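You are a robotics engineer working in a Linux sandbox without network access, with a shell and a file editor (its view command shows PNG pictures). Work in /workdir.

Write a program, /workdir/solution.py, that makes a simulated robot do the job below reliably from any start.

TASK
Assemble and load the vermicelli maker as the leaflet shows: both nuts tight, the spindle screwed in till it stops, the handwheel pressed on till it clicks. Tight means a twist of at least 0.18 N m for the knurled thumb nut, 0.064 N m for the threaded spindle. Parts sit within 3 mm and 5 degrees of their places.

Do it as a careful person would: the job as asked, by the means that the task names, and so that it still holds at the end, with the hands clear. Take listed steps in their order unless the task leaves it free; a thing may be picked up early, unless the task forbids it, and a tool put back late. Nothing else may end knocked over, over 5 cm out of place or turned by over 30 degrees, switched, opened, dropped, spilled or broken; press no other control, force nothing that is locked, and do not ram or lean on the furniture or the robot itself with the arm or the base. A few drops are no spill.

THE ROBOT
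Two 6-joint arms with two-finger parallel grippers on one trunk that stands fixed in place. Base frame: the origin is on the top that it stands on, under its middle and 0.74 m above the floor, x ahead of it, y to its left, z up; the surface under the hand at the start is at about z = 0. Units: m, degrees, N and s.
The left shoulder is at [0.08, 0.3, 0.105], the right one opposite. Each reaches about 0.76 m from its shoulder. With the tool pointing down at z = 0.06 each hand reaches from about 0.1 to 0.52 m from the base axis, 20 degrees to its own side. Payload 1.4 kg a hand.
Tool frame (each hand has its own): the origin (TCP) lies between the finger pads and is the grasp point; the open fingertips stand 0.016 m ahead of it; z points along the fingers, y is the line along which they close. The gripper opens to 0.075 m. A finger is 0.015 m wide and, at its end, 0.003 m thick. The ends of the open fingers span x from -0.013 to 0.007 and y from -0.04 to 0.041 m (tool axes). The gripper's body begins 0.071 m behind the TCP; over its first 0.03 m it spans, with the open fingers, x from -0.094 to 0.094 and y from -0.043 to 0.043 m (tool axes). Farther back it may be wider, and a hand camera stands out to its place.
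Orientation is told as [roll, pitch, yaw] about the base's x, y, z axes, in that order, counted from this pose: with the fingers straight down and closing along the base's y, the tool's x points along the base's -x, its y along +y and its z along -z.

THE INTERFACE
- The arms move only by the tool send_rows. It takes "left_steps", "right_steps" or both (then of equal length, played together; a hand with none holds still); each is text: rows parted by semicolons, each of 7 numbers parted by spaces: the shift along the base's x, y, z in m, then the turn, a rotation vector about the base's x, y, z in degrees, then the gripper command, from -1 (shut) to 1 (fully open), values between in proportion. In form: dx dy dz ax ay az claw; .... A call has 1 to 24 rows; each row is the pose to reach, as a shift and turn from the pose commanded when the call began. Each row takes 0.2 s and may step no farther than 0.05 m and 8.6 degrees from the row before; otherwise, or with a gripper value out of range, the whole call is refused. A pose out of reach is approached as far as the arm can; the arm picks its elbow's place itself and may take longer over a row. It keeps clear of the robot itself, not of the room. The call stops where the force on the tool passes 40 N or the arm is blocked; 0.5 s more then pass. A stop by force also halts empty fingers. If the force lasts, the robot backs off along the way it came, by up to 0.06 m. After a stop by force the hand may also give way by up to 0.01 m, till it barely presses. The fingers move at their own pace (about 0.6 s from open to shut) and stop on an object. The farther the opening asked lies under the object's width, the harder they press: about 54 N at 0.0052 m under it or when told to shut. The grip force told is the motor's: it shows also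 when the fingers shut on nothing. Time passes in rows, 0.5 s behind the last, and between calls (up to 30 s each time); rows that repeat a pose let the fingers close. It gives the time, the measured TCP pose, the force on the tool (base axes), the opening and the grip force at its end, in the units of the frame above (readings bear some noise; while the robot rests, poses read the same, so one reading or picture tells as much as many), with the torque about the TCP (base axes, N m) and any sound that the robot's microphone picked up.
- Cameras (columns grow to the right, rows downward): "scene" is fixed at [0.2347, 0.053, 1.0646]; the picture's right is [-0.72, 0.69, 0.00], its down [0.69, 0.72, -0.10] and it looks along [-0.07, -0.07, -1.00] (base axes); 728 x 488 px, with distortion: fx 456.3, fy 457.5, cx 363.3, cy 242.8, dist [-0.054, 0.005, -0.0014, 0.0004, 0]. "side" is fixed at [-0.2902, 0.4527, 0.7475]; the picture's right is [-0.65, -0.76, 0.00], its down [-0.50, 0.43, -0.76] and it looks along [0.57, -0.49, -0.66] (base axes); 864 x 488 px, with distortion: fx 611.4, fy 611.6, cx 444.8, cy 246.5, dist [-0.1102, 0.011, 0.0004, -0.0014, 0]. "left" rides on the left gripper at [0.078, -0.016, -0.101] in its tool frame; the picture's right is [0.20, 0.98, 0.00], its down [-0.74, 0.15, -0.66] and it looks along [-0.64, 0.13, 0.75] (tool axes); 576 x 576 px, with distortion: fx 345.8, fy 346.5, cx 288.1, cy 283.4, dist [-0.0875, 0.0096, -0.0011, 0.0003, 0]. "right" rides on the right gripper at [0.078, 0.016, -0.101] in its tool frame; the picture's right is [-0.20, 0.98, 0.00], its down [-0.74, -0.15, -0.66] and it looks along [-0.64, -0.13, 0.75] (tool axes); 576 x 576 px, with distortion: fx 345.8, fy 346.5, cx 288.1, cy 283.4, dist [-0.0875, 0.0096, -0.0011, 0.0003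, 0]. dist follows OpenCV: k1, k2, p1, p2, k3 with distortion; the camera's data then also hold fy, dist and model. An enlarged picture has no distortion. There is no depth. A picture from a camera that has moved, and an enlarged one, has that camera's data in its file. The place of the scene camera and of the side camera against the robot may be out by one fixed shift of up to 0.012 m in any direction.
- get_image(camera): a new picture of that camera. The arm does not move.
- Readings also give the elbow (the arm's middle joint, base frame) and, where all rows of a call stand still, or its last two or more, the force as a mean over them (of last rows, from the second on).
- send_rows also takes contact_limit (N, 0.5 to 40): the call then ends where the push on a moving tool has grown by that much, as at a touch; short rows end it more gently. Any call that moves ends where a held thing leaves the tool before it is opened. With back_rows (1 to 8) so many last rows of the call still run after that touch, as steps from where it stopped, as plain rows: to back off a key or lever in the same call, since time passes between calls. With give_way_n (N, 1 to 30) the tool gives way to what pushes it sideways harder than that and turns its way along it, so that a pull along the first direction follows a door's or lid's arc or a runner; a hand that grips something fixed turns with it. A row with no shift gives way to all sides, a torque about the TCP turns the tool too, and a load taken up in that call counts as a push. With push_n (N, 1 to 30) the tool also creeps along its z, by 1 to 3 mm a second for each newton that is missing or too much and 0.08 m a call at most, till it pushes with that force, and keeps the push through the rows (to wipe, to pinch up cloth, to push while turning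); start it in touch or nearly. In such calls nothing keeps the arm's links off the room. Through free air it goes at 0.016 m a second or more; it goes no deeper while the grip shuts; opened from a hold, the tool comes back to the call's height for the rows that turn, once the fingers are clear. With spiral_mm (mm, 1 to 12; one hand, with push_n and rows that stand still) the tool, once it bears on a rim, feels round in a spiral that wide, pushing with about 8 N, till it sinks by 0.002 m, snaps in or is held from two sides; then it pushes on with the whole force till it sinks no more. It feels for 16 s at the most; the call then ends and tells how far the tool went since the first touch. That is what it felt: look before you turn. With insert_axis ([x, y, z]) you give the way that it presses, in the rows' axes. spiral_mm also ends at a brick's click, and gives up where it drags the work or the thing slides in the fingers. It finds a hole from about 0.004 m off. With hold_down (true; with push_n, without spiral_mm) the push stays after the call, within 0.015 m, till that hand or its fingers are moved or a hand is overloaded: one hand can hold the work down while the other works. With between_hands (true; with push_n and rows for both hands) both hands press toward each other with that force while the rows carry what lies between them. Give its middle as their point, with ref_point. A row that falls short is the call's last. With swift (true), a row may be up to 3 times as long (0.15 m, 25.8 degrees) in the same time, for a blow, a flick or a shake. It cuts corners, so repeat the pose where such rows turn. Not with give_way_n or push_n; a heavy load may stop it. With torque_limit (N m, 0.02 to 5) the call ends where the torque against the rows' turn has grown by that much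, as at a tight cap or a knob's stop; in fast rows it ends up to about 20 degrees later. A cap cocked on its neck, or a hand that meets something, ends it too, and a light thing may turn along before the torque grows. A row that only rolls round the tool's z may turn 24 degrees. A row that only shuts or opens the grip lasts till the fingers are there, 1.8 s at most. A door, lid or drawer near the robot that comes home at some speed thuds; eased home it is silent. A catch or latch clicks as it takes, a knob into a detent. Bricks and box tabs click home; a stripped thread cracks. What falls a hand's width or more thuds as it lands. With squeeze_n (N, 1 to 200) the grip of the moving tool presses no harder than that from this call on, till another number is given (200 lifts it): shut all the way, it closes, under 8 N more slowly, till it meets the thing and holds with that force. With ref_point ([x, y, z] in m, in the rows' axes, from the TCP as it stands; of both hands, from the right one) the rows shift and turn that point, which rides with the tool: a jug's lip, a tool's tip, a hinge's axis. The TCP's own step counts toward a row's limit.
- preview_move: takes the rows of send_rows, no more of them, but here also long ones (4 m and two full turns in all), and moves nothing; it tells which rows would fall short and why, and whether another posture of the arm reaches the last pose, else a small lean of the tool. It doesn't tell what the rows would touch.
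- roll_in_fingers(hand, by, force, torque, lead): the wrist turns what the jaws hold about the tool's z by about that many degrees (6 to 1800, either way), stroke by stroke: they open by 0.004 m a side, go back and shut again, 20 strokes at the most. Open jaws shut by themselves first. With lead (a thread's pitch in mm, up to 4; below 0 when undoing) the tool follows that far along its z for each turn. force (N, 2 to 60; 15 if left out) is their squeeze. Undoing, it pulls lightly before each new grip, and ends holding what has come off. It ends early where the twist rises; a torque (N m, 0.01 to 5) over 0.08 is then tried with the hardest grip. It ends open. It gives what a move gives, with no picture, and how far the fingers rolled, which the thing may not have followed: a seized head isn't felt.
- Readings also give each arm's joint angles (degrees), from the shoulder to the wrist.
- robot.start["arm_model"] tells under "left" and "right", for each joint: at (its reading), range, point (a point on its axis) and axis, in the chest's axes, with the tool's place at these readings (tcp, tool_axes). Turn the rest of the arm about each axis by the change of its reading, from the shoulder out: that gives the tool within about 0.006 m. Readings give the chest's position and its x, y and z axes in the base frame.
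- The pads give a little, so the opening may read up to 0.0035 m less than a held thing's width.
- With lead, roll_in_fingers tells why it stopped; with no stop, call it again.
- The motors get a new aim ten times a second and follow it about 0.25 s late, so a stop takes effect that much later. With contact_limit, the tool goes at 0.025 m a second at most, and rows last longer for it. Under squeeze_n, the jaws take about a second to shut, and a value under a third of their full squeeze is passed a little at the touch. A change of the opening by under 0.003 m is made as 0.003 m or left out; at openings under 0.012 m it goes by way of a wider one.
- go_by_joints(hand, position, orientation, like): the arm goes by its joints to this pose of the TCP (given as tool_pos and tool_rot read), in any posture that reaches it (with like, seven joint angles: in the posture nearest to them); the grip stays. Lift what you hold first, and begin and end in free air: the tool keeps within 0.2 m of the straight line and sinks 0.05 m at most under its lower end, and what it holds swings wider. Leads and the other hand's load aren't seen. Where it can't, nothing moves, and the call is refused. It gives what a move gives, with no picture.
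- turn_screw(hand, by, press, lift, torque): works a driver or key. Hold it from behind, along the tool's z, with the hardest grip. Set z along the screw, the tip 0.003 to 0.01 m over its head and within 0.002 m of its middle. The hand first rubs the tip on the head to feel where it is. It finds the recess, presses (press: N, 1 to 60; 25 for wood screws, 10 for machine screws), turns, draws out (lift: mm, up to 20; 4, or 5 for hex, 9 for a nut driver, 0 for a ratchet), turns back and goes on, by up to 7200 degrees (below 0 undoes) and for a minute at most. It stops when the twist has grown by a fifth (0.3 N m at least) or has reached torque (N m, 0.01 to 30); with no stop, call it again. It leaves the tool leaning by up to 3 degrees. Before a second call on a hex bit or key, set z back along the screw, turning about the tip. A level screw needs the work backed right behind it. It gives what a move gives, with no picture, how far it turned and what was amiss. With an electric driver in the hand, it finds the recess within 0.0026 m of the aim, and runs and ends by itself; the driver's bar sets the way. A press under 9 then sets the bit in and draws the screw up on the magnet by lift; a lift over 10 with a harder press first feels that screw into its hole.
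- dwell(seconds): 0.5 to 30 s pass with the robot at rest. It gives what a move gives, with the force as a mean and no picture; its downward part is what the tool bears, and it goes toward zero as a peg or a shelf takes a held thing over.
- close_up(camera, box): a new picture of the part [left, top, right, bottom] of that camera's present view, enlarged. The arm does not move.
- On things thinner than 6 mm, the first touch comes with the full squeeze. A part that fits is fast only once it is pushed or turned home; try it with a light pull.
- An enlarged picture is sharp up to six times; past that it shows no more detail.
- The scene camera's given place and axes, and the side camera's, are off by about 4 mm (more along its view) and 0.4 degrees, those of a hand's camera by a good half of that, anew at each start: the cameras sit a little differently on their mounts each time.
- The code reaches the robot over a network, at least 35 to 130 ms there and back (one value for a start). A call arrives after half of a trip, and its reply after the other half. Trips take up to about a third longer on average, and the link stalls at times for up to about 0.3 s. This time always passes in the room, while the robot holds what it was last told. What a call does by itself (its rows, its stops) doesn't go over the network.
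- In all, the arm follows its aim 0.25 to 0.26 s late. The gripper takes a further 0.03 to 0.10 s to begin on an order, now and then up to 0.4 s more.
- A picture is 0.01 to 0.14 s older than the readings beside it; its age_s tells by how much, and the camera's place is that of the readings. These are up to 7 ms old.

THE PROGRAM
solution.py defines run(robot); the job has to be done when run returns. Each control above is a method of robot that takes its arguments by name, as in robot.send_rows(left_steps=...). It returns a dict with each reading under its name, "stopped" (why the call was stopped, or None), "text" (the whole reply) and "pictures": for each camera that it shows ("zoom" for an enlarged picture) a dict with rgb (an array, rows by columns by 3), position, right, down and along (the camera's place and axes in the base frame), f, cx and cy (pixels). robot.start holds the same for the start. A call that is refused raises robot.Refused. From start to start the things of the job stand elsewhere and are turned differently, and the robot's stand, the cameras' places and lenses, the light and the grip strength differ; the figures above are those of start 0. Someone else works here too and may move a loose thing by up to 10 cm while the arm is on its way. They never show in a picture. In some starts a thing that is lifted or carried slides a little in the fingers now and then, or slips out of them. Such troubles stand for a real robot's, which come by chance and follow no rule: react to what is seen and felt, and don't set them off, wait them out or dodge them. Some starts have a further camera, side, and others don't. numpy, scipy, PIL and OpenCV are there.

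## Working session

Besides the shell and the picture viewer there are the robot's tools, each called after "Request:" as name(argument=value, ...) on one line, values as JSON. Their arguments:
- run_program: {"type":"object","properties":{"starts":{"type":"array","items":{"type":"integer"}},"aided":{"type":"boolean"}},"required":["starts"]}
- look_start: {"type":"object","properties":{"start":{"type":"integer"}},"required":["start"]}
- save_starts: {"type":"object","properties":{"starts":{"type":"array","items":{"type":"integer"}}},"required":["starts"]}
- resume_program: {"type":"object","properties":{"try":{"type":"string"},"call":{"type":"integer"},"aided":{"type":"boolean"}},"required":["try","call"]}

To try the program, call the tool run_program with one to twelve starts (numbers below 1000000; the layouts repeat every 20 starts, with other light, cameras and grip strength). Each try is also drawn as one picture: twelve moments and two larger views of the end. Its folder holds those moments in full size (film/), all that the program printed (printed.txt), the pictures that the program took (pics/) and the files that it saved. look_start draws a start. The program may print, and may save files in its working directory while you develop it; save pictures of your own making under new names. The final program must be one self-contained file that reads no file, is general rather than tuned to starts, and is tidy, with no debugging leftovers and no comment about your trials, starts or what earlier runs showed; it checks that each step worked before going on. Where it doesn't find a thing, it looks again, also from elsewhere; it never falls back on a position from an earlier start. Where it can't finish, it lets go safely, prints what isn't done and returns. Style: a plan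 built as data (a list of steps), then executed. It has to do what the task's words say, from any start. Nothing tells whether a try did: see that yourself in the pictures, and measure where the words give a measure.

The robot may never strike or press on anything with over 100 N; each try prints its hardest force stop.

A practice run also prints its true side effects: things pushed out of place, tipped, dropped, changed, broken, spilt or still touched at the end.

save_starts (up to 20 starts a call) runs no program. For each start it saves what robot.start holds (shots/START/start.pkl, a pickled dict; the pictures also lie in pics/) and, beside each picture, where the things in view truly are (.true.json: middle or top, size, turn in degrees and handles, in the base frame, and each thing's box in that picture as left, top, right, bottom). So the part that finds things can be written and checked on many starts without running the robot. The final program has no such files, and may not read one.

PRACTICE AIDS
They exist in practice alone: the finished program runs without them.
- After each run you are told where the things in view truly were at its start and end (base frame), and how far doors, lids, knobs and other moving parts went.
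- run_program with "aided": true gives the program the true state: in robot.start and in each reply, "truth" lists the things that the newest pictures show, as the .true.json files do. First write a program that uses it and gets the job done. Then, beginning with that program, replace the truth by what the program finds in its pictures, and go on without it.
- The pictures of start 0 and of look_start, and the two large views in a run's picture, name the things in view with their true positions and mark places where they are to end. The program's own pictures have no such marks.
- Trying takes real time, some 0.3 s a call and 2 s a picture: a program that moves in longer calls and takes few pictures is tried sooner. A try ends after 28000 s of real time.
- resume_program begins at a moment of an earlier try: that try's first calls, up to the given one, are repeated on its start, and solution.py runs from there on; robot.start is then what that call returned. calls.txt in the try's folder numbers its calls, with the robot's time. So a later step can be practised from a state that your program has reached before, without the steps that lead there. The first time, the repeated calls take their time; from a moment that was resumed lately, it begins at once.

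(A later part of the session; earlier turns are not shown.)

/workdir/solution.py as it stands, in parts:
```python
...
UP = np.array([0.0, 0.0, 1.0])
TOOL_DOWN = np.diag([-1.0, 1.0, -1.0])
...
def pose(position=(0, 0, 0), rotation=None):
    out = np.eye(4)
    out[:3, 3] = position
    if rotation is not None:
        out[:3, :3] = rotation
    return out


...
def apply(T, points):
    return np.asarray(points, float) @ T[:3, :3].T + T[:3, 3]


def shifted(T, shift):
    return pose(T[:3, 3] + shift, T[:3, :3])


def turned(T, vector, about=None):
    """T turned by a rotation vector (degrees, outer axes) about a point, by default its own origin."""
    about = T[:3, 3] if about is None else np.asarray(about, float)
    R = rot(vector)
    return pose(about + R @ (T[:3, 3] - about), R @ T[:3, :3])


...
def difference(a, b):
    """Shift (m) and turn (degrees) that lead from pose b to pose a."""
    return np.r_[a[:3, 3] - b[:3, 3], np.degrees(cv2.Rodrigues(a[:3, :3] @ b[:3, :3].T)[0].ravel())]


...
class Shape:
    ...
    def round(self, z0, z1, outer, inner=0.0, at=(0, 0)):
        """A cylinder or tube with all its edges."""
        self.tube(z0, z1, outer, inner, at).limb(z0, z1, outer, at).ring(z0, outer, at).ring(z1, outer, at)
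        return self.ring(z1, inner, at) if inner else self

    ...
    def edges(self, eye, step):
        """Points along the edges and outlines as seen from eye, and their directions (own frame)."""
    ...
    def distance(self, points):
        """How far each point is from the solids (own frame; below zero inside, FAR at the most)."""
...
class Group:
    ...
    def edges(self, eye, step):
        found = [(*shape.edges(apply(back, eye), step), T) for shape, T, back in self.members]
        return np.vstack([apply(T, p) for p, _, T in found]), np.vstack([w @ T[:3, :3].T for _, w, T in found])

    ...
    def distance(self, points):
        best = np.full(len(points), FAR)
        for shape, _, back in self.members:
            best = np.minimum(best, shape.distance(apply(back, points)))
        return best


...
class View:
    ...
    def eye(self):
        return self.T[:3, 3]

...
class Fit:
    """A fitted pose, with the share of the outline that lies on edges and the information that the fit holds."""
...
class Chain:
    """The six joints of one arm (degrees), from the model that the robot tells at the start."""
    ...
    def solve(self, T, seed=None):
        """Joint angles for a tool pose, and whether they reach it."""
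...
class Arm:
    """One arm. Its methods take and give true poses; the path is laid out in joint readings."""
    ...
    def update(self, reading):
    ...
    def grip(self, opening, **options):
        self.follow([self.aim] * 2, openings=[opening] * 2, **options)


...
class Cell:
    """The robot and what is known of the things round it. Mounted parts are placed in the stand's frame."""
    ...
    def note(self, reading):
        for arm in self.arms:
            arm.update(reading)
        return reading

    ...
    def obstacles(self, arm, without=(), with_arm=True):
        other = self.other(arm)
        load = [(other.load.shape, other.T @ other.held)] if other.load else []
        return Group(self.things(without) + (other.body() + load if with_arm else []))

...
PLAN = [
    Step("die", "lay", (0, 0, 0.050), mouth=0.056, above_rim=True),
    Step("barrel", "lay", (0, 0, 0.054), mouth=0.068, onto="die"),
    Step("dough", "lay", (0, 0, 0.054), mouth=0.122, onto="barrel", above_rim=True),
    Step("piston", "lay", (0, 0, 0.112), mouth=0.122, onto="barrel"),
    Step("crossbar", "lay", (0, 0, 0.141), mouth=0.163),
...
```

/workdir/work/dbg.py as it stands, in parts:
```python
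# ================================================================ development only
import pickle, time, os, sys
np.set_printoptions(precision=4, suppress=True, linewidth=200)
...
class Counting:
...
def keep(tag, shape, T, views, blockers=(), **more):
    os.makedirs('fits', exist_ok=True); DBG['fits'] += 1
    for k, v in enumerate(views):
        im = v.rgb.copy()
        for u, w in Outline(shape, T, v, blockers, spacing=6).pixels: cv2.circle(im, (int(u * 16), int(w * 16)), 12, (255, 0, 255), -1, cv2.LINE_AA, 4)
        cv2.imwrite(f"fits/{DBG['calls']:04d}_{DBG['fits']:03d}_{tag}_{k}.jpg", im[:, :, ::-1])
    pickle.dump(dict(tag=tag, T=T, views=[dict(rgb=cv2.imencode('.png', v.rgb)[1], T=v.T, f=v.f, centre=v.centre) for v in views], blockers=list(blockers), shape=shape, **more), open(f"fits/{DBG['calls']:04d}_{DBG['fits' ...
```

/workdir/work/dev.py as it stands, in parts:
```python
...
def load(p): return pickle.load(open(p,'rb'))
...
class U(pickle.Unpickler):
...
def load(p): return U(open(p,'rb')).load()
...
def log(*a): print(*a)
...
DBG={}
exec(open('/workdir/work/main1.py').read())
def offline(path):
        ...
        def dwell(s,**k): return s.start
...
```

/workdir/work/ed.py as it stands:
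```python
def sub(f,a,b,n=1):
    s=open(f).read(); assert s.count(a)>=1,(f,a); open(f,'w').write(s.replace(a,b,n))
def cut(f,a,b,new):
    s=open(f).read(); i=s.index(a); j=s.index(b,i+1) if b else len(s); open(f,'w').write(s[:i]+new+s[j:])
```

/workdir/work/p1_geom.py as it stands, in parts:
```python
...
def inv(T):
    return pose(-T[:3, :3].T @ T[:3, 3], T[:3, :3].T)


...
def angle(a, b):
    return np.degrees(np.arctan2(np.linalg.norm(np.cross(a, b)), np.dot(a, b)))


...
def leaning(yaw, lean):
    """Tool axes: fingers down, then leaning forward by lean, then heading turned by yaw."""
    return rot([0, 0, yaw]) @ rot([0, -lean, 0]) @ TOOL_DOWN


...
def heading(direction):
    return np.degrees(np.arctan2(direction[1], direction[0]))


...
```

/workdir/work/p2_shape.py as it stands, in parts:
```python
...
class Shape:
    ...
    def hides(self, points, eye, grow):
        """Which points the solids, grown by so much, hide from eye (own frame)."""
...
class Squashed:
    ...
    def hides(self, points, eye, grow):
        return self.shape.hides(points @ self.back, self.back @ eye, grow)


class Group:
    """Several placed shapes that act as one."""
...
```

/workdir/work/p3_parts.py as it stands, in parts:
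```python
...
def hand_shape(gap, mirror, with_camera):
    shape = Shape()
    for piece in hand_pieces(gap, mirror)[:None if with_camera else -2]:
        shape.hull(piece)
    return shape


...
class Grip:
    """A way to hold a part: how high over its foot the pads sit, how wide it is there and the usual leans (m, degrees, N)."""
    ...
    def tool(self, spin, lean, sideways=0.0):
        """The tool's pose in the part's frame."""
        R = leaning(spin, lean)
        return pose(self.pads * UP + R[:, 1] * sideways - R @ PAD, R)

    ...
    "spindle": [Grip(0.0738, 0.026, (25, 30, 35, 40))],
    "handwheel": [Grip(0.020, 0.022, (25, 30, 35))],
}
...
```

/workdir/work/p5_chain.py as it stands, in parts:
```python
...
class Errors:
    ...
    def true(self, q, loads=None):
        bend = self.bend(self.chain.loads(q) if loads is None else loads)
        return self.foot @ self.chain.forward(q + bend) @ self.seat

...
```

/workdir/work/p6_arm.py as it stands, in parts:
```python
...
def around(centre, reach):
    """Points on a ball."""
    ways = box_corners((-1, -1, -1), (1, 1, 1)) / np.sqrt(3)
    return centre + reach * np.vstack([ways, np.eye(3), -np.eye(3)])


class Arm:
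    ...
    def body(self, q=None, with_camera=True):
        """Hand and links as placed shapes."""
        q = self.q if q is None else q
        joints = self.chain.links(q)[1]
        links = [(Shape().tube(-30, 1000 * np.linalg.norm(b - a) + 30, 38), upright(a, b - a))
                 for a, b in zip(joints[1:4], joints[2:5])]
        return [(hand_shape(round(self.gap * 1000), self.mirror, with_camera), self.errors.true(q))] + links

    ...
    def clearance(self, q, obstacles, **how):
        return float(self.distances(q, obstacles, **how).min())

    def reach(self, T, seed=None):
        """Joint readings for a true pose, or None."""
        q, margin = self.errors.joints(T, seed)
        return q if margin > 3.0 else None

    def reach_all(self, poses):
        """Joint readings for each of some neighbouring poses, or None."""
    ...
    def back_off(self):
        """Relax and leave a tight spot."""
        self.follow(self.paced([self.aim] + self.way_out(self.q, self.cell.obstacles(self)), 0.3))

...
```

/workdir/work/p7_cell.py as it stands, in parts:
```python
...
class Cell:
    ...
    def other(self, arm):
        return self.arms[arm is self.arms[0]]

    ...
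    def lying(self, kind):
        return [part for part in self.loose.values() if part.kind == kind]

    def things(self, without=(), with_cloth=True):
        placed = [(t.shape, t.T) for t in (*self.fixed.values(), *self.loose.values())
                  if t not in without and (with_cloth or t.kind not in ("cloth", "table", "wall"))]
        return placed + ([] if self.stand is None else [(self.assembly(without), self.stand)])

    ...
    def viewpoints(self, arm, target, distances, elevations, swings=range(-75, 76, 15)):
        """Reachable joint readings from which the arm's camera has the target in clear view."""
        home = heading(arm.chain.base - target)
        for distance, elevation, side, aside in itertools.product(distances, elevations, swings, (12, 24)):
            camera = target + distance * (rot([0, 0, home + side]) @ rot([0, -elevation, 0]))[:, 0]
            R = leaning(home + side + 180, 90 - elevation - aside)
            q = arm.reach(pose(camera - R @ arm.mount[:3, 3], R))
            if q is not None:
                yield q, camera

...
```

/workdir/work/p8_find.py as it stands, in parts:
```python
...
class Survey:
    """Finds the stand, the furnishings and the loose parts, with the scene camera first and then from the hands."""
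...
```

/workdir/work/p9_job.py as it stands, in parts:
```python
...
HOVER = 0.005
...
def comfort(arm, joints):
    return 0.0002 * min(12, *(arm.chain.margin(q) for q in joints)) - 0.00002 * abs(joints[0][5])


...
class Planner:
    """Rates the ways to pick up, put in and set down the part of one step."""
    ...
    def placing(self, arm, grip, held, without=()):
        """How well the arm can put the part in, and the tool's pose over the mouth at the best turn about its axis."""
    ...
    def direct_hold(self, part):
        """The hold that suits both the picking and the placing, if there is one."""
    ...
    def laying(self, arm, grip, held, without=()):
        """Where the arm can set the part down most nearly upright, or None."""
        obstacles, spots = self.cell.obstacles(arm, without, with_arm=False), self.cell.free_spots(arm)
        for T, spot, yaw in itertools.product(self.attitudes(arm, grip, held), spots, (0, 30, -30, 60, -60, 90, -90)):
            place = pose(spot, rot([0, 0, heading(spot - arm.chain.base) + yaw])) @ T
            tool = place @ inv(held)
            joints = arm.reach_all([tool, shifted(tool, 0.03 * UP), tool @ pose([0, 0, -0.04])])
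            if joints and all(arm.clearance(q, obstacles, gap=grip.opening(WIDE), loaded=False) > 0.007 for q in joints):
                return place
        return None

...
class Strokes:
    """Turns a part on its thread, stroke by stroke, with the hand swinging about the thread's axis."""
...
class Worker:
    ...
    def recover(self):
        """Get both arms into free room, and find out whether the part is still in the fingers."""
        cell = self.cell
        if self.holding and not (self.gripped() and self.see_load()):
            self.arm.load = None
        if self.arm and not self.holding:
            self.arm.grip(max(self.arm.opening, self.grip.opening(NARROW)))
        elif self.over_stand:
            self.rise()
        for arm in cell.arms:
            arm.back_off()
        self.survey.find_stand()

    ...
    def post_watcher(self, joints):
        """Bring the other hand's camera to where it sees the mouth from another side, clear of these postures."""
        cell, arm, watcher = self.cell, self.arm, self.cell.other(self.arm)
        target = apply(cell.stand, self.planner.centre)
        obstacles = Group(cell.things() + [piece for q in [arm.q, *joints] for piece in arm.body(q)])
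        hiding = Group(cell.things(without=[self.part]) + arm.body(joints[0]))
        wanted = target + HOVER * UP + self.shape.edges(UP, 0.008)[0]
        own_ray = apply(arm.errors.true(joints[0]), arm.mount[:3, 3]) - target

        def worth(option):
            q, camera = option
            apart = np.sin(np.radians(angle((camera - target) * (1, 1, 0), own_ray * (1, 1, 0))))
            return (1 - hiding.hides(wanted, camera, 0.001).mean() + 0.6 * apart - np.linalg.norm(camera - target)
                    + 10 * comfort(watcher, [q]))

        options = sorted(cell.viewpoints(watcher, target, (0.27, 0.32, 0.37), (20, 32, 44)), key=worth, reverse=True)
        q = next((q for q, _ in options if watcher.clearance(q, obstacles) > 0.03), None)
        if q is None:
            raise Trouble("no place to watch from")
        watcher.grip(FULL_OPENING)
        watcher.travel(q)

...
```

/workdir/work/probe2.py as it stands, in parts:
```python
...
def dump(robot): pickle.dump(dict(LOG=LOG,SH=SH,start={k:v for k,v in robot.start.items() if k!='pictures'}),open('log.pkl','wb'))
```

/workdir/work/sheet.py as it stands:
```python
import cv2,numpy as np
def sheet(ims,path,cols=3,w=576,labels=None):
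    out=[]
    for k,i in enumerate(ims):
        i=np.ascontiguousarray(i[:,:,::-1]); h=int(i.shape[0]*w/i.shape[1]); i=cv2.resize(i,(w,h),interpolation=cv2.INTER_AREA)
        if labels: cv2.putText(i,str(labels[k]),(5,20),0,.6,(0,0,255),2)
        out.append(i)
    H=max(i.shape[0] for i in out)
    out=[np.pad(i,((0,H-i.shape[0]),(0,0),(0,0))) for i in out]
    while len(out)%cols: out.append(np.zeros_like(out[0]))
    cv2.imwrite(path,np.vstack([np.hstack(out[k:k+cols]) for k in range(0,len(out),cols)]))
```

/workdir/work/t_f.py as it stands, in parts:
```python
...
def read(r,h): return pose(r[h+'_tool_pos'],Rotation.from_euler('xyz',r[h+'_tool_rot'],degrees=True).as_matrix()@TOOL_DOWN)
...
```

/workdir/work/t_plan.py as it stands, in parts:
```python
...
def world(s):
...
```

```bash
cd /workdir/work; python3 - <<'E'
from ed import *
sub('p9_job.py','''            joints = arm.reach_all([tool, shifted(tool, 0.03 * UP), tool @ pose([0, 0, -0.04])])
''','''            free = obstacles.distance(apply(place, outline) + 0.006 * UP).min() > 0.004
            joints = free and arm.reach_all([tool, shifted(tool, 0.03 * UP), tool @ pose([0, 0, -0.04])])
''')
sub('p9_job.py','''        for T, spot, yaw in itertools''','''        outline = self.shape.edges(UP, 0.008)[0]
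        for T, spot, yaw in itertools''')
sub('p3_parts.py','Grip(0.020, 0.022, (25, 30, 35))','Grip(0.020, 0.022, (30, 35, 40, 45, 50))')
E
cat > main1.py <<'E'
import types
class _P(pickle.Pickler):
    def persistent_id(s, o): return 'robot' if isinstance(o, Counting) else None
def save(cell, survey, name):
    sys.modules.setdefault(Cell.__module__, types.ModuleType(Cell.__module__)).__dict__.update({k: v for k, v in globals().items() if isinstance(v, type)})
    try:
        for e in [cell.scene] + [a.eye for a in cell.arms]: e.first.blurs = {}
        for a in cell.arms: a.reading = {k: v for k, v in a.reading.items() if k != 'pictures'}
        with open(name + '.pkl', 'wb') as f: _P(f).dump(dict(survey=survey, calls=DBG['calls']))
    except Exception as e: log('save failed', e)
class _U(pickle.Unpickler):
    def find_class(s, m, n): return globals()[n] if n in globals() and (m.startswith('<run') or m == '__main__') else super().find_class(m, n)
    def persistent_load(s, p): return s.robot
def restore(robot, path):
    u = _U(open(path, 'rb')); u.robot = robot; D = u.load(); DBG['calls'] = D['calls']
    if robot: D['survey'].cell.note(robot.dwell(seconds=.5))
    return D['survey']
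def quiet(f):
    def run(robot):
        sys.stdout=open('log.txt','w')
        try: f(Counting(robot))
        except Exception:
            import traceback; traceback.print_exc(file=sys.stdout); print(traceback.format_exc()[-300:],file=sys.__stdout__)
        finally: print({k: round(v) for k, v in DBG.items() if k[:2] in ('n ', 'wa')}, 'cpu', round(time.process_time())); sys.stdout.flush(); sys.stdout=sys.__stdout__
    return run
E
echo 'run = quiet(run)' > m_all.py
cat > build.sh <<'E'
#!/bin/bash
# build.sh <main file>: development build
cd /workdir/work
cat p[0-9]_*.py dbg.py main1.py "$1" > ../solution.py
python3 -m py_compile ../solution.py && echo built
E
python3 - <<'E'
from ed import *
cut('dbg.py','    pickle.dump(dict(tag=tag',None,'''    if tag[:4] in ('see', 'load', 'part') or tag[:3] in ('see',) or tag[:2] == 'id':
        sys.modules.setdefault(Cell.__module__, types.ModuleType(Cell.__module__)).__dict__.update({k: v for k, v in globals().items() if isinstance(v, type)})
        pickle.dump(dict(tag=tag, T=T, views=[dict(rgb=cv2.imencode('.jpg', v.rgb, [1, 97])[1], T=v.T, f=v.f, centre=v.centre) for v in views], blockers=list(blockers), shape=shape, **more), open(f"fits/{DBG['calls']:04d}_{DBG['fits']:03d}_{tag}.pkl", 'wb'))
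''')
sub('dbg.py','import pickle, time, os, sys','import pickle, time, os, sys, types')
cut('dev.py',"exec(open('/workdir/work/main1.py').read())",None,'''class Counting: pass
exec(open('/workdir/work/main1.py').read())
''')
E
cat > mock.py <<'E'
"""Kinematic stand-in for smoke tests: python3 mock.py START"""
from t_plan import *
import dev
def main(start):
    os.makedirs('/tmp/mock',exist_ok=True); os.chdir('/tmp/mock')
    st=load(f'/workdir/shots/{start}/start.pkl'); W=world(start)
    class R:
        class Refused(Exception): pass
        def __init__(s):
            s.start=st; s.r={k:v for k,v in st.items() if k!='pictures'}; s.t=0
            s.T={h:pose(st[h+'_tool_pos'],Rotation.from_euler('xyz',st[h+'_tool_rot'],degrees=True).as_matrix()@TOOL_DOWN) for h in('left','right')}
            s.ch={h:Chain(st,h) for h in s.T}
        def send_rows(s,**k):
            text=''
            for h in s.T:
                if h+'_steps' not in k: continue
                rows=np.array([r.split() for r in k[h+'_steps'].split(';')],float); assert len(rows)<=24 and abs(rows[:,6]).max()<=1.00001
                T0=P=s.T[h]; n=3 if k.get('swift') else 1
                for r in rows:
                    T=turned(shifted(T0,r[:3]),r[3:6]); d=difference(T,P); P=T; s.t+=.2
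                    assert np.linalg.norm(d[:3])<=.05*n and np.linalg.norm(d[3:])<=8.6*n,d
                s.T[h]=T; w=sys._getframe(); width=0; names=[]; arm=None
                while w:
                    o=w.f_locals.get('self'); names.append(w.f_code.co_name)
                    if type(o).__name__=='Worker' and o.grip: width=o.grip.width
                    w=w.f_back
                if names[3]=='press' or 'press' in names[:4]: text='heard: click' if 'linspace' and s.t%3<1 else ''
                if 'press' not in names[:4]:
                    s.r[h+'_tool_pos']=list(T[:3,3]); s.r[h+'_tool_rot']=list(Rotation.from_matrix(T[:3,:3]@TOOL_DOWN).as_euler('xyz',degrees=True))
                    q=s.ch[h].solve(T)[0]; s.r[h+'_joint angles']=[q[0],q[1],0,*q[2:]]
                s.r[h+'_finger_gap']=max((rows[-1,6]+1)/2*.075,width); s.r[h+'_moment']=[0,0,.4*(rows[-1,6]==-1)]
            s.t+=.5; return dict(s.r,text=text,stopped=None,clock=s.t)
        def get_image(s,camera): return dict(pictures={camera:dict(st['pictures'][camera],dist=None)})
        def close_up(s,camera,box): return dict(pictures={'zoom':dict(st['pictures'][camera],dist=None)})
    dev.fit=lambda shape,guess,*a,**k: Fit(guess,.9,100,np.eye(6))
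    dev.Arm.pressing=lambda s,path,force: list(path)
    def furn(s,*a): s.cell.stand,s.cell.fixed=W.stand,W.fixed
    def study(s,*a):
        if not s.cell.loose: s.cell.loose=W.loose
    dev.Survey.find_furnishings=furn; dev.Survey.study=study; dev.save=lambda *a:None
    dev.log=lambda *a: print(*a) if os.environ.get('V') or 'STEP' in a[0] or 'TROU' in a[0] else None
    r=R(); t=time.time(); dev.run(r); print('sim time',round(r.t),'cpu',round(time.time()-t))
main(int(sys.argv[1]))
E
(python3 mock.py 1 > /tmp/a.txt 2>&1 &  python3 mock.py 0 > /tmp/b.txt 2>&1; wait); tail -25 /tmp/a.txt /tmp/b.txt
```

```text
tail: option used in invalid context -- 2
```

```bash
tail -n 25 /tmp/a.txt; tail -n 25 /tmp/b.txt
```

```text
STEP lay die
STEP lay barrel
STEP lay dough
STEP lay piston
STEP lay crossbar
STEP lay right nut
STEP screw right nut
STEP lay left nut
STEP screw left nut
STEP lay spindle
STEP screw spindle
STEP press handwheel
the vermicelli maker is assembled and loaded
sim time 839 cpu 57
STEP lay die
STEP lay barrel
lay the barrel: no place to watch from
TROUBLE no place to watch from
lay the barrel: no place to watch from
TROUBLE no place to watch from
lay the barrel: no place to watch from
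TROUBLE no place to watch from
lay the barrel: no place to watch from
TROUBLE no place to watch from
lay the barrel: no place to watch from
TROUBLE no place to watch from
lay the barrel: no place to watch from
TROUBLE no place to watch from
lay the barrel: no place to watch from
TROUBLE no place to watch from
lay the barrel: no place to watch from
TROUBLE no place to watch from
stopped: 8 attempts failed. Not done: lay the barrel, lay the dough, lay the piston, lay the crossbar, lay the right nut, screw the right nut, lay the left nut, screw the left nut, lay the spindle, screw the spindle, press the handwheel
sim time 430 cpu 38
```

```bash
cd /workdir/work; cat > t_x.py <<'E'
from t_plan import *
for s in (0,6,8):
  cell=world(s)
  for a in cell.arms:
    for z in (.056,.122,.163,.23):
      target=apply(cell.stand,[0,0,z]); ob=Group(cell.things())
      o=[(round(a.clearance(q,ob)*1e3),round(np.linalg.norm(c-target),2),round(90-angle(c-target,UP)),round(heading(c-target))) for q,c in cell.viewpoints(a,target,(.17,.22,.27,.32,.37),(20,32,44))]
      g=[x for x in o if x[0]>30]
      print(s,a.side,z,len(o),len(g),Counter(x[1] for x in g),sorted({x[3] for x in g}))
E
python3 t_x.py | sed 's/np.float64//g'
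```

```text
0 left 0.056 234 68 Counter({(0.27): 27, (0.32): 22, (0.37): 14, (0.22): 5}) [50, 65, 80, 95, 110, 125]
0 left 0.122 167 94 Counter({(0.17): 26, (0.22): 25, (0.27): 23, (0.32): 12, (0.37): 8}) [50, 65, 80, 95, 110, 125, 140]
0 left 0.163 122 80 Counter({(0.17): 29, (0.22): 22, (0.27): 17, (0.32): 9, (0.37): 3}) [50, 65, 80, 95, 110, 125, 140]
0 left 0.23 60 44 Counter({(0.17): 17, (0.22): 12, (0.27): 9, (0.32): 4, (0.37): 2}) [65, 80, 95, 110, 125]
0 right 0.056 140 23 Counter({(0.27): 16, (0.22): 6, (0.32): 1}) [-173, -158, -143, -128, -113, -98, -83]
0 right 0.122 85 54 Counter({(0.22): 25, (0.17): 24, (0.27): 5}) [-158, -143, -128, -113, -98, -83, -68, 172]
0 right 0.163 57 57 Counter({(0.17): 40, (0.22): 15, (0.27): 2}) [-173, -158, -143, -128, -113, -98, -83]
0 right 0.23 23 23 Counter({(0.17): 18, (0.22): 5}) [-158, -143, -128, -113, -98]
6 left 0.056 227 74 Counter({(0.27): 29, (0.32): 24, (0.37): 16, (0.22): 5}) [53, 68, 83, 98, 113, 128]
6 left 0.122 166 107 Counter({(0.17): 28, (0.27): 27, (0.22): 25, (0.32): 17, (0.37): 10}) [53, 68, 83, 98, 113, 128, 143]
6 left 0.163 118 90 Counter({(0.17): 33, (0.22): 24, (0.27): 17, (0.32): 12, (0.37): 4}) [53, 68, 83, 98, 113, 128, 143]
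6 left 0.23 57 45 Counter({(0.17): 17, (0.22): 13, (0.27): 9, (0.32): 5, (0.37): 1}) [68, 83, 98, 113, 128]
6 right 0.056 173 45 Counter({(0.27): 27, (0.32): 11, (0.22): 7}) [-166, -151, -136, -121, -106, -91, -76]
6 right 0.122 114 85 Counter({(0.22): 36, (0.17): 29, (0.27): 18, (0.32): 2}) [-166, -151, -136, -121, -106, -91, -76, -61]
6 right 0.163 77 76 Counter({(0.17): 41, (0.22): 25, (0.27): 10}) [-166, -151, -136, -121, -106, -91, -76]
6 right 0.23 32 32 Counter({(0.17): 21, (0.22): 9, (0.27): 2}) [-151, -136, -121, -106, -91]
8 left 0.056 218 94 Counter({(0.27): 38, (0.32): 28, (0.22): 16, (0.37): 12}) [-166, 74, 89, 104, 119, 134, 149, 164, 179]
8 left 0.122 148 115 Counter({(0.22): 40, (0.17): 29, (0.27): 29, (0.32): 14, (0.37): 3}) [-166, 74, 89, 104, 119, 134, 149, 164, 179]
8 left 0.163 115 113 Counter({(0.17): 47, (0.22): 34, (0.27): 20, (0.32): 10, (0.37): 2}) [-166, 74, 89, 104, 119, 134, 149, 164, 179]
8 left 0.23 53 53 Counter({(0.17): 27, (0.22): 16, (0.27): 8, (0.32): 2}) [89, 104, 119, 134, 149, 164, 179]
8 right 0.056 231 103 Counter({(0.27): 37, (0.32): 30, (0.37): 22, (0.22): 14}) [-171, -156, -141, -126, -111, -96, -81, -66, 174]
8 right 0.122 164 128 Counter({(0.22): 36, (0.17): 33, (0.27): 28, (0.32): 18, (0.37): 13}) [-171, -156, -141, -126, -111, -96, -81, -66, 174]
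8 right 0.163 118 110 Counter({(0.17): 40, (0.22): 29, (0.27): 20, (0.32): 14, (0.37): 7}) [-171, -156, -141, -126, -111, -96, -81, -66, 174]
8 right 0.23 58 55 Counter({(0.17): 22, (0.22): 14, (0.27): 10, (0.32): 6, (0.37): 3}) [-171, -156, -141, -126, -111, -96, -81]
```

```bash
cd /workdir/work; python3 - <<'E'
from ed import *
f='p9_job.py'
sub(f,'''0.6 * apart - np.linalg.norm(camera - target)
''','''0.6 * apart - 2 * abs(np.linalg.norm(camera - target) - 0.26)
''')
sub(f,'(0.27, 0.32, 0.37), (20, 32, 44)','(0.18, 0.22, 0.27, 0.32), (20, 32, 44)')
sub(f,'''        for arm in cell.arms:
            arm.back_off()
''','''        if self.over_stand:
            cell.other(self.arm).barred.append(cell.other(self.arm).aim)
        for arm in cell.arms:
            arm.back_off()
''')
E
(python3 mock.py 2 > /tmp/a.txt 2>&1 &  python3 mock.py 0 > /tmp/b.txt 2>&1; wait); grep -v STEP /tmp/a.txt /tmp/b.txt | head -20; ./build.sh m_all.py
```

```text
/tmp/a.txt:the vermicelli maker is assembled and loaded
/tmp/a.txt:sim time 819 cpu 60
/tmp/b.txt:lay the barrel: no place to watch from
/tmp/b.txt:TROUBLE no place to watch from
/tmp/b.txt:lay the barrel: no place to watch from
/tmp/b.txt:TROUBLE no place to watch from
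/tmp/b.txt:lay the barrel: no place to watch from
/tmp/b.txt:TROUBLE no place to watch from
/tmp/b.txt:lay the barrel: no place to watch from
/tmp/b.txt:TROUBLE no place to watch from
/tmp/b.txt:lay the barrel: no place to watch from
/tmp/b.txt:TROUBLE no place to watch from
/tmp/b.txt:lay the barrel: no place to watch from
/tmp/b.txt:TROUBLE no place to watch from
/tmp/b.txt:lay the barrel: no place to watch from
/tmp/b.txt:TROUBLE no place to watch from
/tmp/b.txt:lay the barrel: no place to watch from
/tmp/b.txt:TROUBLE no place to watch from
/tmp/b.txt:stopped: 8 attempts failed. Not done: lay the barrel, lay the dough, lay the piston, lay the crossbar, lay the right nut, screw the right nut, lay the left nut, screw the left nut, lay the spindle, screw the spindle, press the handwheel
/tmp/b.txt:sim time 430 cpu 43
built
```

```bash
cd /workdir/work; cat > t_x.py <<'E'
from t_plan import *
import dev; dev.log=lambda *a:None
for s in (0,6,14):
  cell=world(s)
  for step in PLAN:
    P=Planner(cell,step)
    if step.action=='screw':
        S=max([Strokes(P,a) for a in cell.arms],key=lambda x:x.worth+15*(x.arm is arm)); arm=S.arm; qs=[arm.errors.joints(S.tool(x,step.mouth))[0] for x in np.linspace(S.first,S.last,6)]; yaw=0
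    else:
        part=cell.lying(step.kind)[0]; h=P.direct_hold(part); arm=h.arm; w,hi=P.placing(arm,h.grip,inv(h.tool),[part]); qs=[arm.reach(shifted(hi,.012*UP))]; yaw=heading(-hi[:3,0]); del cell.loose[part.name]
    w=cell.other(arm); target=apply(cell.stand,P.centre); ob=Group(cell.things()+[p for q in qs for p in arm.body(q)])
    o=[(round(w.clearance(q,ob)*1e3),round(float(np.linalg.norm(c-target)),2),round(90-angle(c-target,UP)),round(heading(c-target))) for q,c in cell.viewpoints(w,target,(.18,.22,.27,.32),(20,32,44,56),range(-105,106,15))]
    g=[x for x in o if x[0]>30]
    print(s,step.action,step.part,arm.side,round(yaw),len(o),len(g),len([x for x in o if x[0]>20]),dict(Counter(x[1] for x in g)),sorted({x[3] for x in g}))
    part.T=pose([0,step.side,step.place]); cell.mounted[step.part]=part
E
python3 t_x.py | sed 's/np.float64//g'
```

```text
0 lay die left -60 196 6 10 {0.22: 1, 0.27: 4, 0.32: 1} [-158, -143, -128, -98]
0 lay barrel left -75 179 0 2 {} []
0 lay dough left -65 98 0 2 {} []
0 lay piston left -65 98 0 1 {} []
0 lay crossbar right 90 111 14 17 {0.27: 5, 0.32: 9} [65, 80, 95, 110]
0 lay right nut right 40 93 12 20 {0.27: 2, 0.32: 10} [78, 93, 108]
0 screw right nut right 0 97 9 16 {0.27: 1, 0.32: 8} [78, 93, 108]
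0 lay left nut right 60 112 7 11 {0.27: 1, 0.32: 6} [98, 113, 128]
0 screw left nut right 0 121 9 14 {0.32: 9} [83, 98, 113, 128]
0 lay spindle right 50 116 13 19 {0.27: 5, 0.32: 8} [65, 80, 95, 110]
0 screw spindle right 0 124 11 17 {0.27: 4, 0.32: 7} [65, 80, 95, 110]
0 press handwheel right 55 57 11 14 {0.27: 7, 0.32: 4} [80, 95, 110]
6 lay die left -55 239 14 22 {0.22: 1, 0.27: 6, 0.32: 7} [-151, -136, -121, -106, -91]
6 lay barrel left -85 219 5 8 {0.27: 1, 0.32: 4} [-136, -121, -106, -91]
6 lay dough left -65 133 6 10 {0.27: 4, 0.32: 2} [-151, -136, -121, -106]
6 lay piston left -70 133 4 10 {0.27: 2, 0.32: 2} [-151, -121]
6 lay crossbar right 90 109 25 28 {0.27: 13, 0.32: 12} [83, 98, 113, 128]
6 lay right nut right 50 107 10 16 {0.27: 1, 0.32: 9} [80, 95, 110]
6 screw right nut right 0 110 11 16 {0.27: 1, 0.32: 10} [80, 95, 110]
6 lay left nut right 60 105 9 15 {0.27: 3, 0.32: 6} [102, 117, 132]
6 screw left nut right 0 110 7 14 {0.32: 7} [102, 117, 132]
6 lay spindle right 60 120 15 21 {0.27: 4, 0.32: 11} [83, 98, 113, 128]
6 screw spindle right 0 127 14 20 {0.27: 4, 0.32: 10} [83, 98, 113, 128]
6 press handwheel right 60 55 12 15 {0.27: 7, 0.32: 5} [83, 98, 113, 128]
14 lay die left -120 239 9 14 {0.27: 3, 0.32: 6} [-151, -136, -121, -106, -91]
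14 lay barrel left -75 216 5 13 {0.27: 1, 0.32: 4} [-166, -151, -136, -121]
14 lay dough left -65 132 5 10 {0.27: 4, 0.32: 1} [-151, -136, -121]
14 lay piston left -60 132 6 12 {0.27: 5, 0.32: 1} [-151, -136, -121]
14 lay crossbar right 90 101 19 23 {0.27: 6, 0.32: 13} [71, 86, 101, 116, 131]
14 lay right nut right 30 84 18 25 {0.27: 7, 0.32: 11} [83, 98, 113, 128]
14 screw right nut right 0 87 13 19 {0.27: 2, 0.32: 11} [68, 83, 98, 113, 128]
14 lay left nut right 55 109 13 20 {0.27: 3, 0.32: 10} [90, 105, 120, 135]
14 screw left nut right 0 112 12 18 {0.27: 2, 0.32: 10} [90, 105, 120, 135]
14 lay spindle right 45 106 18 27 {0.27: 6, 0.32: 12} [71, 86, 101, 116, 131]
14 screw spindle right 0 115 9 18 {0.27: 3, 0.32: 6} [71, 86, 101, 116, 131]
14 press handwheel right 40 49 15 16 {0.27: 9, 0.32: 6} [86, 101, 116, 131]
```

```bash
cd /workdir/work; python3 - <<'E'
from ed import *
f='p7_cell.py'
sub(f,'''        for distance, elevation, side, aside in itertools.product(distances, elevations, swings, (12, 24)):''','''        glances = [(12, 0), (24, 0), (20, 22), (20, -22), (34, 0)]
        for distance, elevation, side, (below, past) in itertools.product(distances, elevations, swings, glances):''')
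sub(f,'leaning(home + side + 180, 90 - elevation - aside)','leaning(home + side + past + 180, 90 - elevation - below)')
f='p9_job.py'
sub(f,'''            return (1 - hiding.hides(wanted, camera, 0.001).mean() + 0.6 * apart - 2 * abs(np.linalg.norm(camera - target) - 0.26)
                    + 10 * comfort(watcher, [q]))''','''            fingers = hand_shape(75, watcher.mirror, False).hides(apply(inv(watcher.errors.true(q)), near), watcher.mount[:3, 3], 0.0)
            return (0.6 * apart - hiding.hides(wanted, camera, 0.001).mean() - fingers.mean()
                    - 2 * abs(np.linalg.norm(camera - target) - 0.26) + 10 * comfort(watcher, [q]))''')
sub(f,'''        wanted = target + HOVER * UP + self.shape.edges(UP, 0.008)[0]
''','''        wanted, near = target + HOVER * UP + self.shape.edges(UP, 0.008)[0], around(target, 0.04)
''')
sub(f,'(0.18, 0.22, 0.27, 0.32), (20, 32, 44)','(0.22, 0.26, 0.3, 0.34), (20, 32, 44)')
sub(f,'''        q = next((q for q, _ in options if watcher.clearance(q, obstacles) > 0.03), None)''','''        q = next((q for need in (0.03, 0.018) for q, _ in options if watcher.clearance(q, obstacles) > need), None)''')
E
sed -i 's/(.18,.22,.27,.32),(20,32,44,56),range(-105,106,15)/(.22,.26,.3,.34),(20,32,44)/; s/for s in (0,6,14)/for s in (0,)/' t_x.py; python3 t_x.py | cut -c1-150 &  python3 mock.py 0 | grep -v STEP | head; wait;  ./build.sh m_all.py
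```

```text
0 lay die left -60 263 17 34 {0.22: 1, 0.26: 9, 0.3: 7} [-173, -158, -143, -113, -98, -83]
0 lay barrel left -75 234 8 12 {0.26: 3, 0.3: 5} [-113, -98, -83, -68]
0 lay dough left -65 117 2 9 {0.26: 2} [-98, -83]
0 lay piston left -65 117 3 6 {0.26: 3} [-158, -98, -83]
0 lay crossbar right 90 210 37 52 {0.26: 2, 0.3: 18, 0.34: 17} [65, 80, 95, 110, 125]
0 lay right nut right 40 191 36 50 {0.26: 1, 0.3: 16, 0.34: 19} [63, 78, 93, 108]
0 screw right nut right 0 200 35 44 {0.3: 15, 0.34: 20} [63, 78, 93, 108]
0 lay left nut right 60 203 20 31 {0.3: 10, 0.34: 10} [68, 83, 98, 113, 128]
0 screw left nut right 0 209 26 31 {0.3: 14, 0.34: 12} [68, 83, 98, 113, 128]
0 lay spindle right 50 222 41 53 {0.26: 6, 0.3: 17, 0.34: 18} [50, 65, 80, 95, 110, 125]
0 screw spindle right 0 238 37 46 {0.26: 4, 0.3: 15, 0.34: 18} [65, 80, 95, 110, 125]
0 press handwheel right 55 98 32 42 {0.22: 2, 0.26: 9, 0.3: 13, 0.34: 8} [65, 80, 95, 110, 125]
the vermicelli maker is assembled and loaded
sim time 827 cpu 64
built
```

```bash
cd /workdir; ls runs | tail -3; wc -l solution.py; tail -n 2 solution.py
```

```text
023_start35
023_start36
023_start39
2295 solution.py
    return run
run = quiet(run)
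```

Request:
run_program(starts=[40,41,42,46,50])

```text
start 40: the program ran to its end; ended at 1473 s after 712 calls; force stops 1, the hardest at 48 N; side effects: bp wheel is still touched; picture: runs/024_start40/film.png
truly, at the start (base frame, m): brass noodle die middle [0.139, 0.166, 0.016], turned 49.0 degrees; press barrel middle [0.401, 0.183, 0.042], turned 113.0 degrees; roll of rice dough middle [0.308, 0.203, 0.037], turned 88.0 degrees; press piston middle [0.385, 0.047, 0.02], turned 135.0 degrees; press crossbar middle [0.373, -0.268, 0.022], turned 59.0 degrees; knurled thumb nut middle [0.176, -0.351, 0.016], turned -153.0 degrees; knurled thumb nut middle [0.379, -0.375, 0.016], turned 40.0 degrees; threaded spindle middle [0.27, -0.4, 0.055], turned -90.0 degrees; press handwheel middle [0.26, -0.267, 0.021], turned -90.0 degrees; pink napkin middle [0.333, 0.348, 0.019], its own corners [[0.314, 0.292, 0.001], [0.227, 0.324, 0.017], [0.283, 0.393, 0.001], [0.459, 0.298, 0.006]], 26% lying open; spindle board middle [0.275, -0.325, 0.019], turned -90.0 degrees; vermicelli maker leaflet middle [0.538, -0.105, 0.133], turned -90.0 degrees; barrel board middle [0.275, 0.115, 0.004], turned -90.0 degrees; vermicelli maker stand middle [0.21, -0.105, 0.082], turned -90.0 degrees; yellow t-shirt middle [0.341, -0.567, 0.032], its own corners (two of the hem, then the upper outer ends) [[0.239, -0.594, 0.002], [0.328, -0.609, 0.001], [0.414, -0.639, 0.003], [0.303, -0.474, 0.001]], the middle of its top edge [0.437, -0.533, 0.009], 23% lying open
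truly, at the end (base frame, m): brass noodle die middle [0.346, -0.182, 0.072], turned 131.0 degrees; press barrel middle [0.354, -0.179, 0.1], turned 74.0 degrees; roll of rice dough middle [0.355, -0.179, 0.094], turned 45.0 degrees; press piston middle [0.365, -0.175, 0.133], turned 113.0 degrees; press crossbar middle [0.369, -0.174, 0.158], turned 111.0 degrees; knurled thumb nut middle [0.351, -0.118, 0.168], turned -33.0 degrees; knurled thumb nut middle [0.393, -0.226, 0.168], turned 171.0 degrees; threaded spindle middle [0.379, -0.17, 0.191], turned 10.0 degrees; press handwheel middle [0.392, -0.165, 0.236], turned -95.0 degrees; vermicelli maker stand middle [0.351, -0.18, 0.094], turned -69.0 degrees; vermicelli maker leaflet middle [0.538, -0.105, 0.133], turned -90.0 degrees; pink napkin middle [0.333, 0.348, 0.019], its own corners [[0.314, 0.292, 0.001], [0.227, 0.324, 0.017], [0.283, 0.393, 0.001], [0.459, 0.298, 0.006]], 26% lying open; barrel board middle [0.275, 0.115, 0.004], turned -90.0 degrees; spindle board middle [0.28, -0.443, 0.019], turned -81.0 degrees

start 41: the program ran to its end; ended at 57 s after 45 calls; force stops 0; side effects: none; picture: runs/024_start41/film.png
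truly, at the start (base frame, m): brass noodle die middle [0.378, 0.289, 0.015], turned 175.0 degrees; press barrel middle [0.262, 0.125, 0.042], turned -164.0 degrees; roll of rice dough middle [0.519, 0.248, 0.021], turned 83.0 degrees; press piston middle [0.33, 0.095, 0.02], turned -175.0 degrees; press crossbar middle [0.427, -0.376, 0.016], turned -178.0 degrees; knurled thumb nut middle [0.2, -0.177, 0.016], turned -38.0 degrees; knurled thumb nut middle [0.462, -0.177, 0.012], turned 146.0 degrees; threaded spindle middle [0.32, -0.35, 0.055], turned -90.0 degrees; press handwheel middle [0.324, -0.218, 0.021], turned 46.0 degrees; spindle board middle [0.325, -0.275, 0.019], turned -90.0 degrees; pink napkin middle [0.383, 0.398, 0.019], its own corners [[0.364, 0.342, 0.001], [0.277, 0.374, 0.017], [0.333, 0.443, 0.001], [0.509, 0.348, 0.006]], 26% lying open; barrel board middle [0.325, 0.165, 0.004], turned -90.0 degrees; yellow t-shirt middle [0.391, -0.517, 0.032], its own corners (two of the hem, then the upper outer ends) [[0.289, -0.544, 0.002], [0.378, -0.559, 0.001], [0.464, -0.589, 0.003], [0.353, -0.424, 0.001]], the middle of its top edge [0.487, -0.483, 0.009], 23% lying open; vermicelli maker stand middle [0.26, -0.055, 0.082], turned -90.0 degrees; vermicelli maker leaflet middle [0.588, -0.055, 0.133], turned -90.0 degrees
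truly, at the end (base frame, m): brass noodle die middle [0.378, 0.289, 0.015], turned 175.0 degrees; press barrel middle [0.262, 0.125, 0.042], turned -164.0 degrees; roll of rice dough middle [0.519, 0.248, 0.021], turned 83.0 degrees; press piston middle [0.33, 0.095, 0.02], turned -175.0 degrees; press crossbar middle [0.427, -0.376, 0.016], turned -178.0 degrees; knurled thumb nut middle [0.2, -0.177, 0.016], turned -38.0 degrees; knurled thumb nut middle [0.462, -0.177, 0.012], turned 146.0 degrees; threaded spindle middle [0.32, -0.35, 0.055], turned -90.0 degrees; press handwheel middle [0.324, -0.218, 0.021], turned 46.0 degrees; barrel board middle [0.325, 0.165, 0.004], turned -90.0 degrees; vermicelli maker stand middle [0.26, -0.055, 0.082], turned -90.0 degrees; spindle board middle [0.325, -0.275, 0.019], turned -90.0 degrees; vermicelli maker leaflet middle [0.588, -0.055, 0.133], turned -90.0 degrees; pink napkin middle [0.383, 0.398, 0.019], its own corners [[0.364, 0.342, 0.001], [0.277, 0.374, 0.017], [0.333, 0.443, 0.001], [0.509, 0.348, 0.006]], 26% lying open; yellow t-shirt middle [0.391, -0.517, 0.032], its own corners (two of the hem, then the upper outer ends) [[0.289, -0.544, 0.002], [0.378, -0.559, 0.001], [0.464, -0.589, 0.003], [0.353, -0.424, 0.001]], the middle of its top edge [0.487, -0.483, 0.009], 23% lying open
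.base[1], 0.25], leaning(0, 32))))
    ~~~~~~~~~~^^^^^^^^^^^^^^^^^^^^^^^^^^^^^^^^^^^^^^^^^^^^^^^^^^^^^^^^^^^^^^^^^
  File "solution.py", line 952, in travel
    if np.abs(goal - self.aim).max() > 0.5:
              ~~~~~^~~~~~~~~~
TypeError: unsupported operand type(s) for -: 'NoneType' and 'float'

start 42: the program ran to its end; ended at 2924 s after 1412 calls; force stops 1, the hardest at 40 N; side effects: none; picture: runs/024_start42/film.png
truly, at the start (base frame, m): brass noodle die middle [0.28, 0.064, 0.017], turned -122.0 degrees; press barrel middle [0.262, 0.239, 0.039], turned 67.0 degrees; roll of rice dough middle [0.518, 0.301, 0.021], turned -6.0 degrees; press piston middle [0.354, 0.157, 0.02], turned 12.0 degrees; press crossbar middle [0.465, -0.325, 0.024], turned -90.0 degrees; knurled thumb nut middle [0.272, -0.232, 0.016], turned -9.0 degrees; knurled thumb nut middle [0.284, -0.447, 0.009], turned 25.0 degrees; threaded spindle middle [0.37, -0.4, 0.055], turned -90.0 degrees; press handwheel middle [0.36, -0.267, 0.021], turned -90.0 degrees; pink napkin middle [0.433, 0.349, 0.02], its own corners [[0.414, 0.292, 0.001], [0.327, 0.323, 0.017], [0.383, 0.393, 0.001], [0.561, 0.311, 0.004]], 26% lying open; spindle board middle [0.375, -0.325, 0.019], turned -90.0 degrees; barrel board middle [0.375, 0.115, 0.004], turned -90.0 degrees; vermicelli maker stand middle [0.31, -0.105, 0.082], turned -90.0 degrees; yellow t-shirt middle [0.441, -0.567, 0.032], its own corners (two of the hem, then the upper outer ends) [[0.339, -0.594, 0.002], [0.428, -0.609, 0.001], [0.514, -0.639, 0.003], [0.403, -0.474, 0.001]], the middle of its top edge [0.537, -0.533, 0.009], 23% lying open; vermicelli maker leaflet middle [0.628, -0.048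, 0.133], turned -88.0 degrees
truly, at the end (base frame, m): brass noodle die middle [0.208, -0.187, 0.059], turned 178.0 degrees; press barrel middle [0.208, -0.187, 0.088], turned -10.0 degrees; press piston middle [0.207, -0.186, 0.124], turned -69.0 degrees; press crossbar middle [0.208, -0.188, 0.149], turned 41.0 degrees; knurled thumb nut middle [0.165, -0.227, 0.159], turned -113.0 degrees; knurled thumb nut middle [0.252, -0.15, 0.159], turned 86.0 degrees; threaded spindle middle [0.208, -0.188, 0.184], turned 98.0 degrees; press handwheel middle [0.208, -0.188, 0.231], turned 95.0 degrees; vermicelli maker stand middle [0.209, -0.188, 0.082], turned -138.0 degrees; spindle board middle [0.322, -0.425, 0.019], turned -72.0 degrees; pink napkin middle [0.433, 0.349, 0.02], its own corners [[0.414, 0.292, 0.001], [0.327, 0.323, 0.017], [0.383, 0.394, 0.001], [0.563, 0.31, 0.003]], 26% lying open; barrel board middle [0.375, 0.115, 0.004], turned -90.0 degrees

start 46: the program ran to its end; ended at 75 s after 56 calls; force stops 0; side effects: none; picture: runs/024_start46/film.png
truly, at the start (base frame, m): brass noodle die middle [0.2, 0.122, 0.017], turned 10.0 degrees; press barrel middle [0.184, 0.263, 0.042], turned 37.0 degrees; roll of rice dough middle [0.308, 0.266, 0.037], turned 167.0 degrees; press piston middle [0.327, 0.156, 0.02], turned -119.0 degrees; press crossbar middle [0.379, -0.255, 0.024], turned 94.0 degrees; knurled thumb nut middle [0.176, -0.295, 0.016], turned -74.0 degrees; knurled thumb nut middle [0.231, -0.398, 0.009], turned 3.0 degrees; threaded spindle middle [0.27, -0.35, 0.055], turned -90.0 degrees; press handwheel middle [0.287, -0.214, 0.021], turned 4.0 degrees; pink napkin middle [0.333, 0.398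, 0.019], its own corners [[0.314, 0.342, 0.001], [0.227, 0.374, 0.017], [0.283, 0.443, 0.001], [0.459, 0.348, 0.006]], 26% lying open; spindle board middle [0.275, -0.275, 0.019], turned -90.0 degrees; barrel board middle [0.275, 0.165, 0.004], turned -90.0 degrees; vermicelli maker leaflet middle [0.521, -0.126, 0.133], turned -89.0 degrees; yellow t-shirt middle [0.341, -0.517, 0.032], its own corners (two of the hem, then the upper outer ends) [[0.239, -0.544, 0.002], [0.328, -0.559, 0.001], [0.414, -0.589, 0.003], [0.303, -0.424, 0.001]], the middle of its top edge [0.437, -0.483, 0.009], 23% lying open; vermicelli maker stand middle [0.21, -0.055, 0.082], turned -90.0 degrees
truly, at the end (base frame, m): brass noodle die middle [0.2, 0.122, 0.017], turned 10.0 degrees; press barrel middle [0.184, 0.263, 0.042], turned 37.0 degrees; roll of rice dough middle [0.308, 0.266, 0.037], turned 167.0 degrees; press piston middle [0.327, 0.156, 0.02], turned -119.0 degrees; press crossbar middle [0.379, -0.255, 0.024], turned 94.0 degrees; knurled thumb nut middle [0.176, -0.295, 0.016], turned -74.0 degrees; knurled thumb nut middle [0.231, -0.398, 0.009], turned 3.0 degrees; threaded spindle middle [0.27, -0.35, 0.055], turned -90.0 degrees; press handwheel middle [0.287, -0.214, 0.021], turned 4.0 degrees; vermicelli maker stand middle [0.21, -0.055, 0.082], turned -90.0 degrees; pink napkin middle [0.333, 0.398, 0.019], its own corners [[0.314, 0.342, 0.001], [0.227, 0.374, 0.017], [0.283, 0.443, 0.001], [0.459, 0.348, 0.006]], 26% lying open; spindle board middle [0.275, -0.275, 0.019], turned -90.0 degrees; barrel board middle [0.275, 0.165, 0.004], turned -90.0 degrees; vermicelli maker leaflet middle [0.521, -0.126, 0.133], turned -89.0 degrees
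.base[1], 0.25], leaning(0, 32))))
    ~~~~~~~~~~^^^^^^^^^^^^^^^^^^^^^^^^^^^^^^^^^^^^^^^^^^^^^^^^^^^^^^^^^^^^^^^^^
  File "solution.py", line 952, in travel
    if np.abs(goal - self.aim).max() > 0.5:
              ~~~~~^~~~~~~~~~
TypeError: unsupported operand type(s) for -: 'NoneType' and 'float'

start 50: the program ran to its end; ended at 78 s after 57 calls; force stops 0; side effects: none; picture: runs/024_start50/film.png
truly, at the start (base frame, m): brass noodle die middle [0.462, 0.02, 0.017], turned -44.0 degrees; press barrel middle [0.264, 0.159, 0.042], turned 75.0 degrees; roll of rice dough middle [0.389, 0.159, 0.037], turned 149.0 degrees; press piston middle [0.455, 0.098, 0.02], turned 5.0 degrees; press crossbar middle [0.51, -0.378, 0.015], turned 11.0 degrees; knurled thumb nut middle [0.507, -0.241, 0.012], turned -105.0 degrees; knurled thumb nut middle [0.271, -0.231, 0.016], turned 135.0 degrees; threaded spindle middle [0.368, -0.398, 0.055], turned -89.0 degrees; press handwheel middle [0.34, -0.321, 0.021], turned -88.0 degrees; pink napkin middle [0.433, 0.348, 0.019], its own corners [[0.414, 0.292, 0.001], [0.327, 0.324, 0.017], [0.383, 0.393, 0.001], [0.559, 0.298, 0.006]], 26% lying open; spindle board middle [0.371, -0.323, 0.019], turned -89.0 degrees; barrel board middle [0.375, 0.115, 0.004], turned -90.0 degrees; vermicelli maker stand middle [0.31, -0.105, 0.082], turned -90.0 degrees; vermicelli maker leaflet middle [0.633, -0.124, 0.133], turned -90.0 degrees; yellow t-shirt middle [0.441, -0.567, 0.032], its own corners (two of the hem, then the upper outer ends) [[0.339, -0.594, 0.002], [0.428, -0.609, 0.001], [0.514, -0.639, 0.003], [0.403, -0.474, 0.001]], the middle of its top edge [0.537, -0.533, 0.009], 23% lying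 open
truly, at the end (base frame, m): brass noodle die middle [0.462, 0.02, 0.017], turned -44.0 degrees; press barrel middle [0.264, 0.159, 0.042], turned 75.0 degrees; roll of rice dough middle [0.389, 0.159, 0.037], turned 149.0 degrees; press piston middle [0.455, 0.098, 0.02], turned 5.0 degrees; press crossbar middle [0.51, -0.378, 0.015], turned 11.0 degrees; knurled thumb nut middle [0.507, -0.241, 0.012], turned -105.0 degrees; knurled thumb nut middle [0.271, -0.231, 0.016], turned 135.0 degrees; threaded spindle middle [0.368, -0.398, 0.055], turned -89.0 degrees; press handwheel middle [0.34, -0.321, 0.021], turned -88.0 degrees; vermicelli maker stand middle [0.31, -0.105, 0.082], turned -90.0 degrees; pink napkin middle [0.433, 0.348, 0.019], its own corners [[0.414, 0.292, 0.001], [0.327, 0.324, 0.017], [0.383, 0.393, 0.001], [0.559, 0.298, 0.006]], 26% lying open; barrel board middle [0.375, 0.115, 0.004], turned -90.0 degrees; spindle board middle [0.371, -0.323, 0.019], turned -89.0 degrees
.base[1], 0.25], leaning(0, 32))))
    ~~~~~~~~~~^^^^^^^^^^^^^^^^^^^^^^^^^^^^^^^^^^^^^^^^^^^^^^^^^^^^^^^^^^^^^^^^^
  File "solution.py", line 952, in travel
    if np.abs(goal - self.aim).max() > 0.5:
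              ~~~~~^~~~~~~~~~
TypeError: unsupported operand type(s) for -: 'NoneType' and 'float'
```

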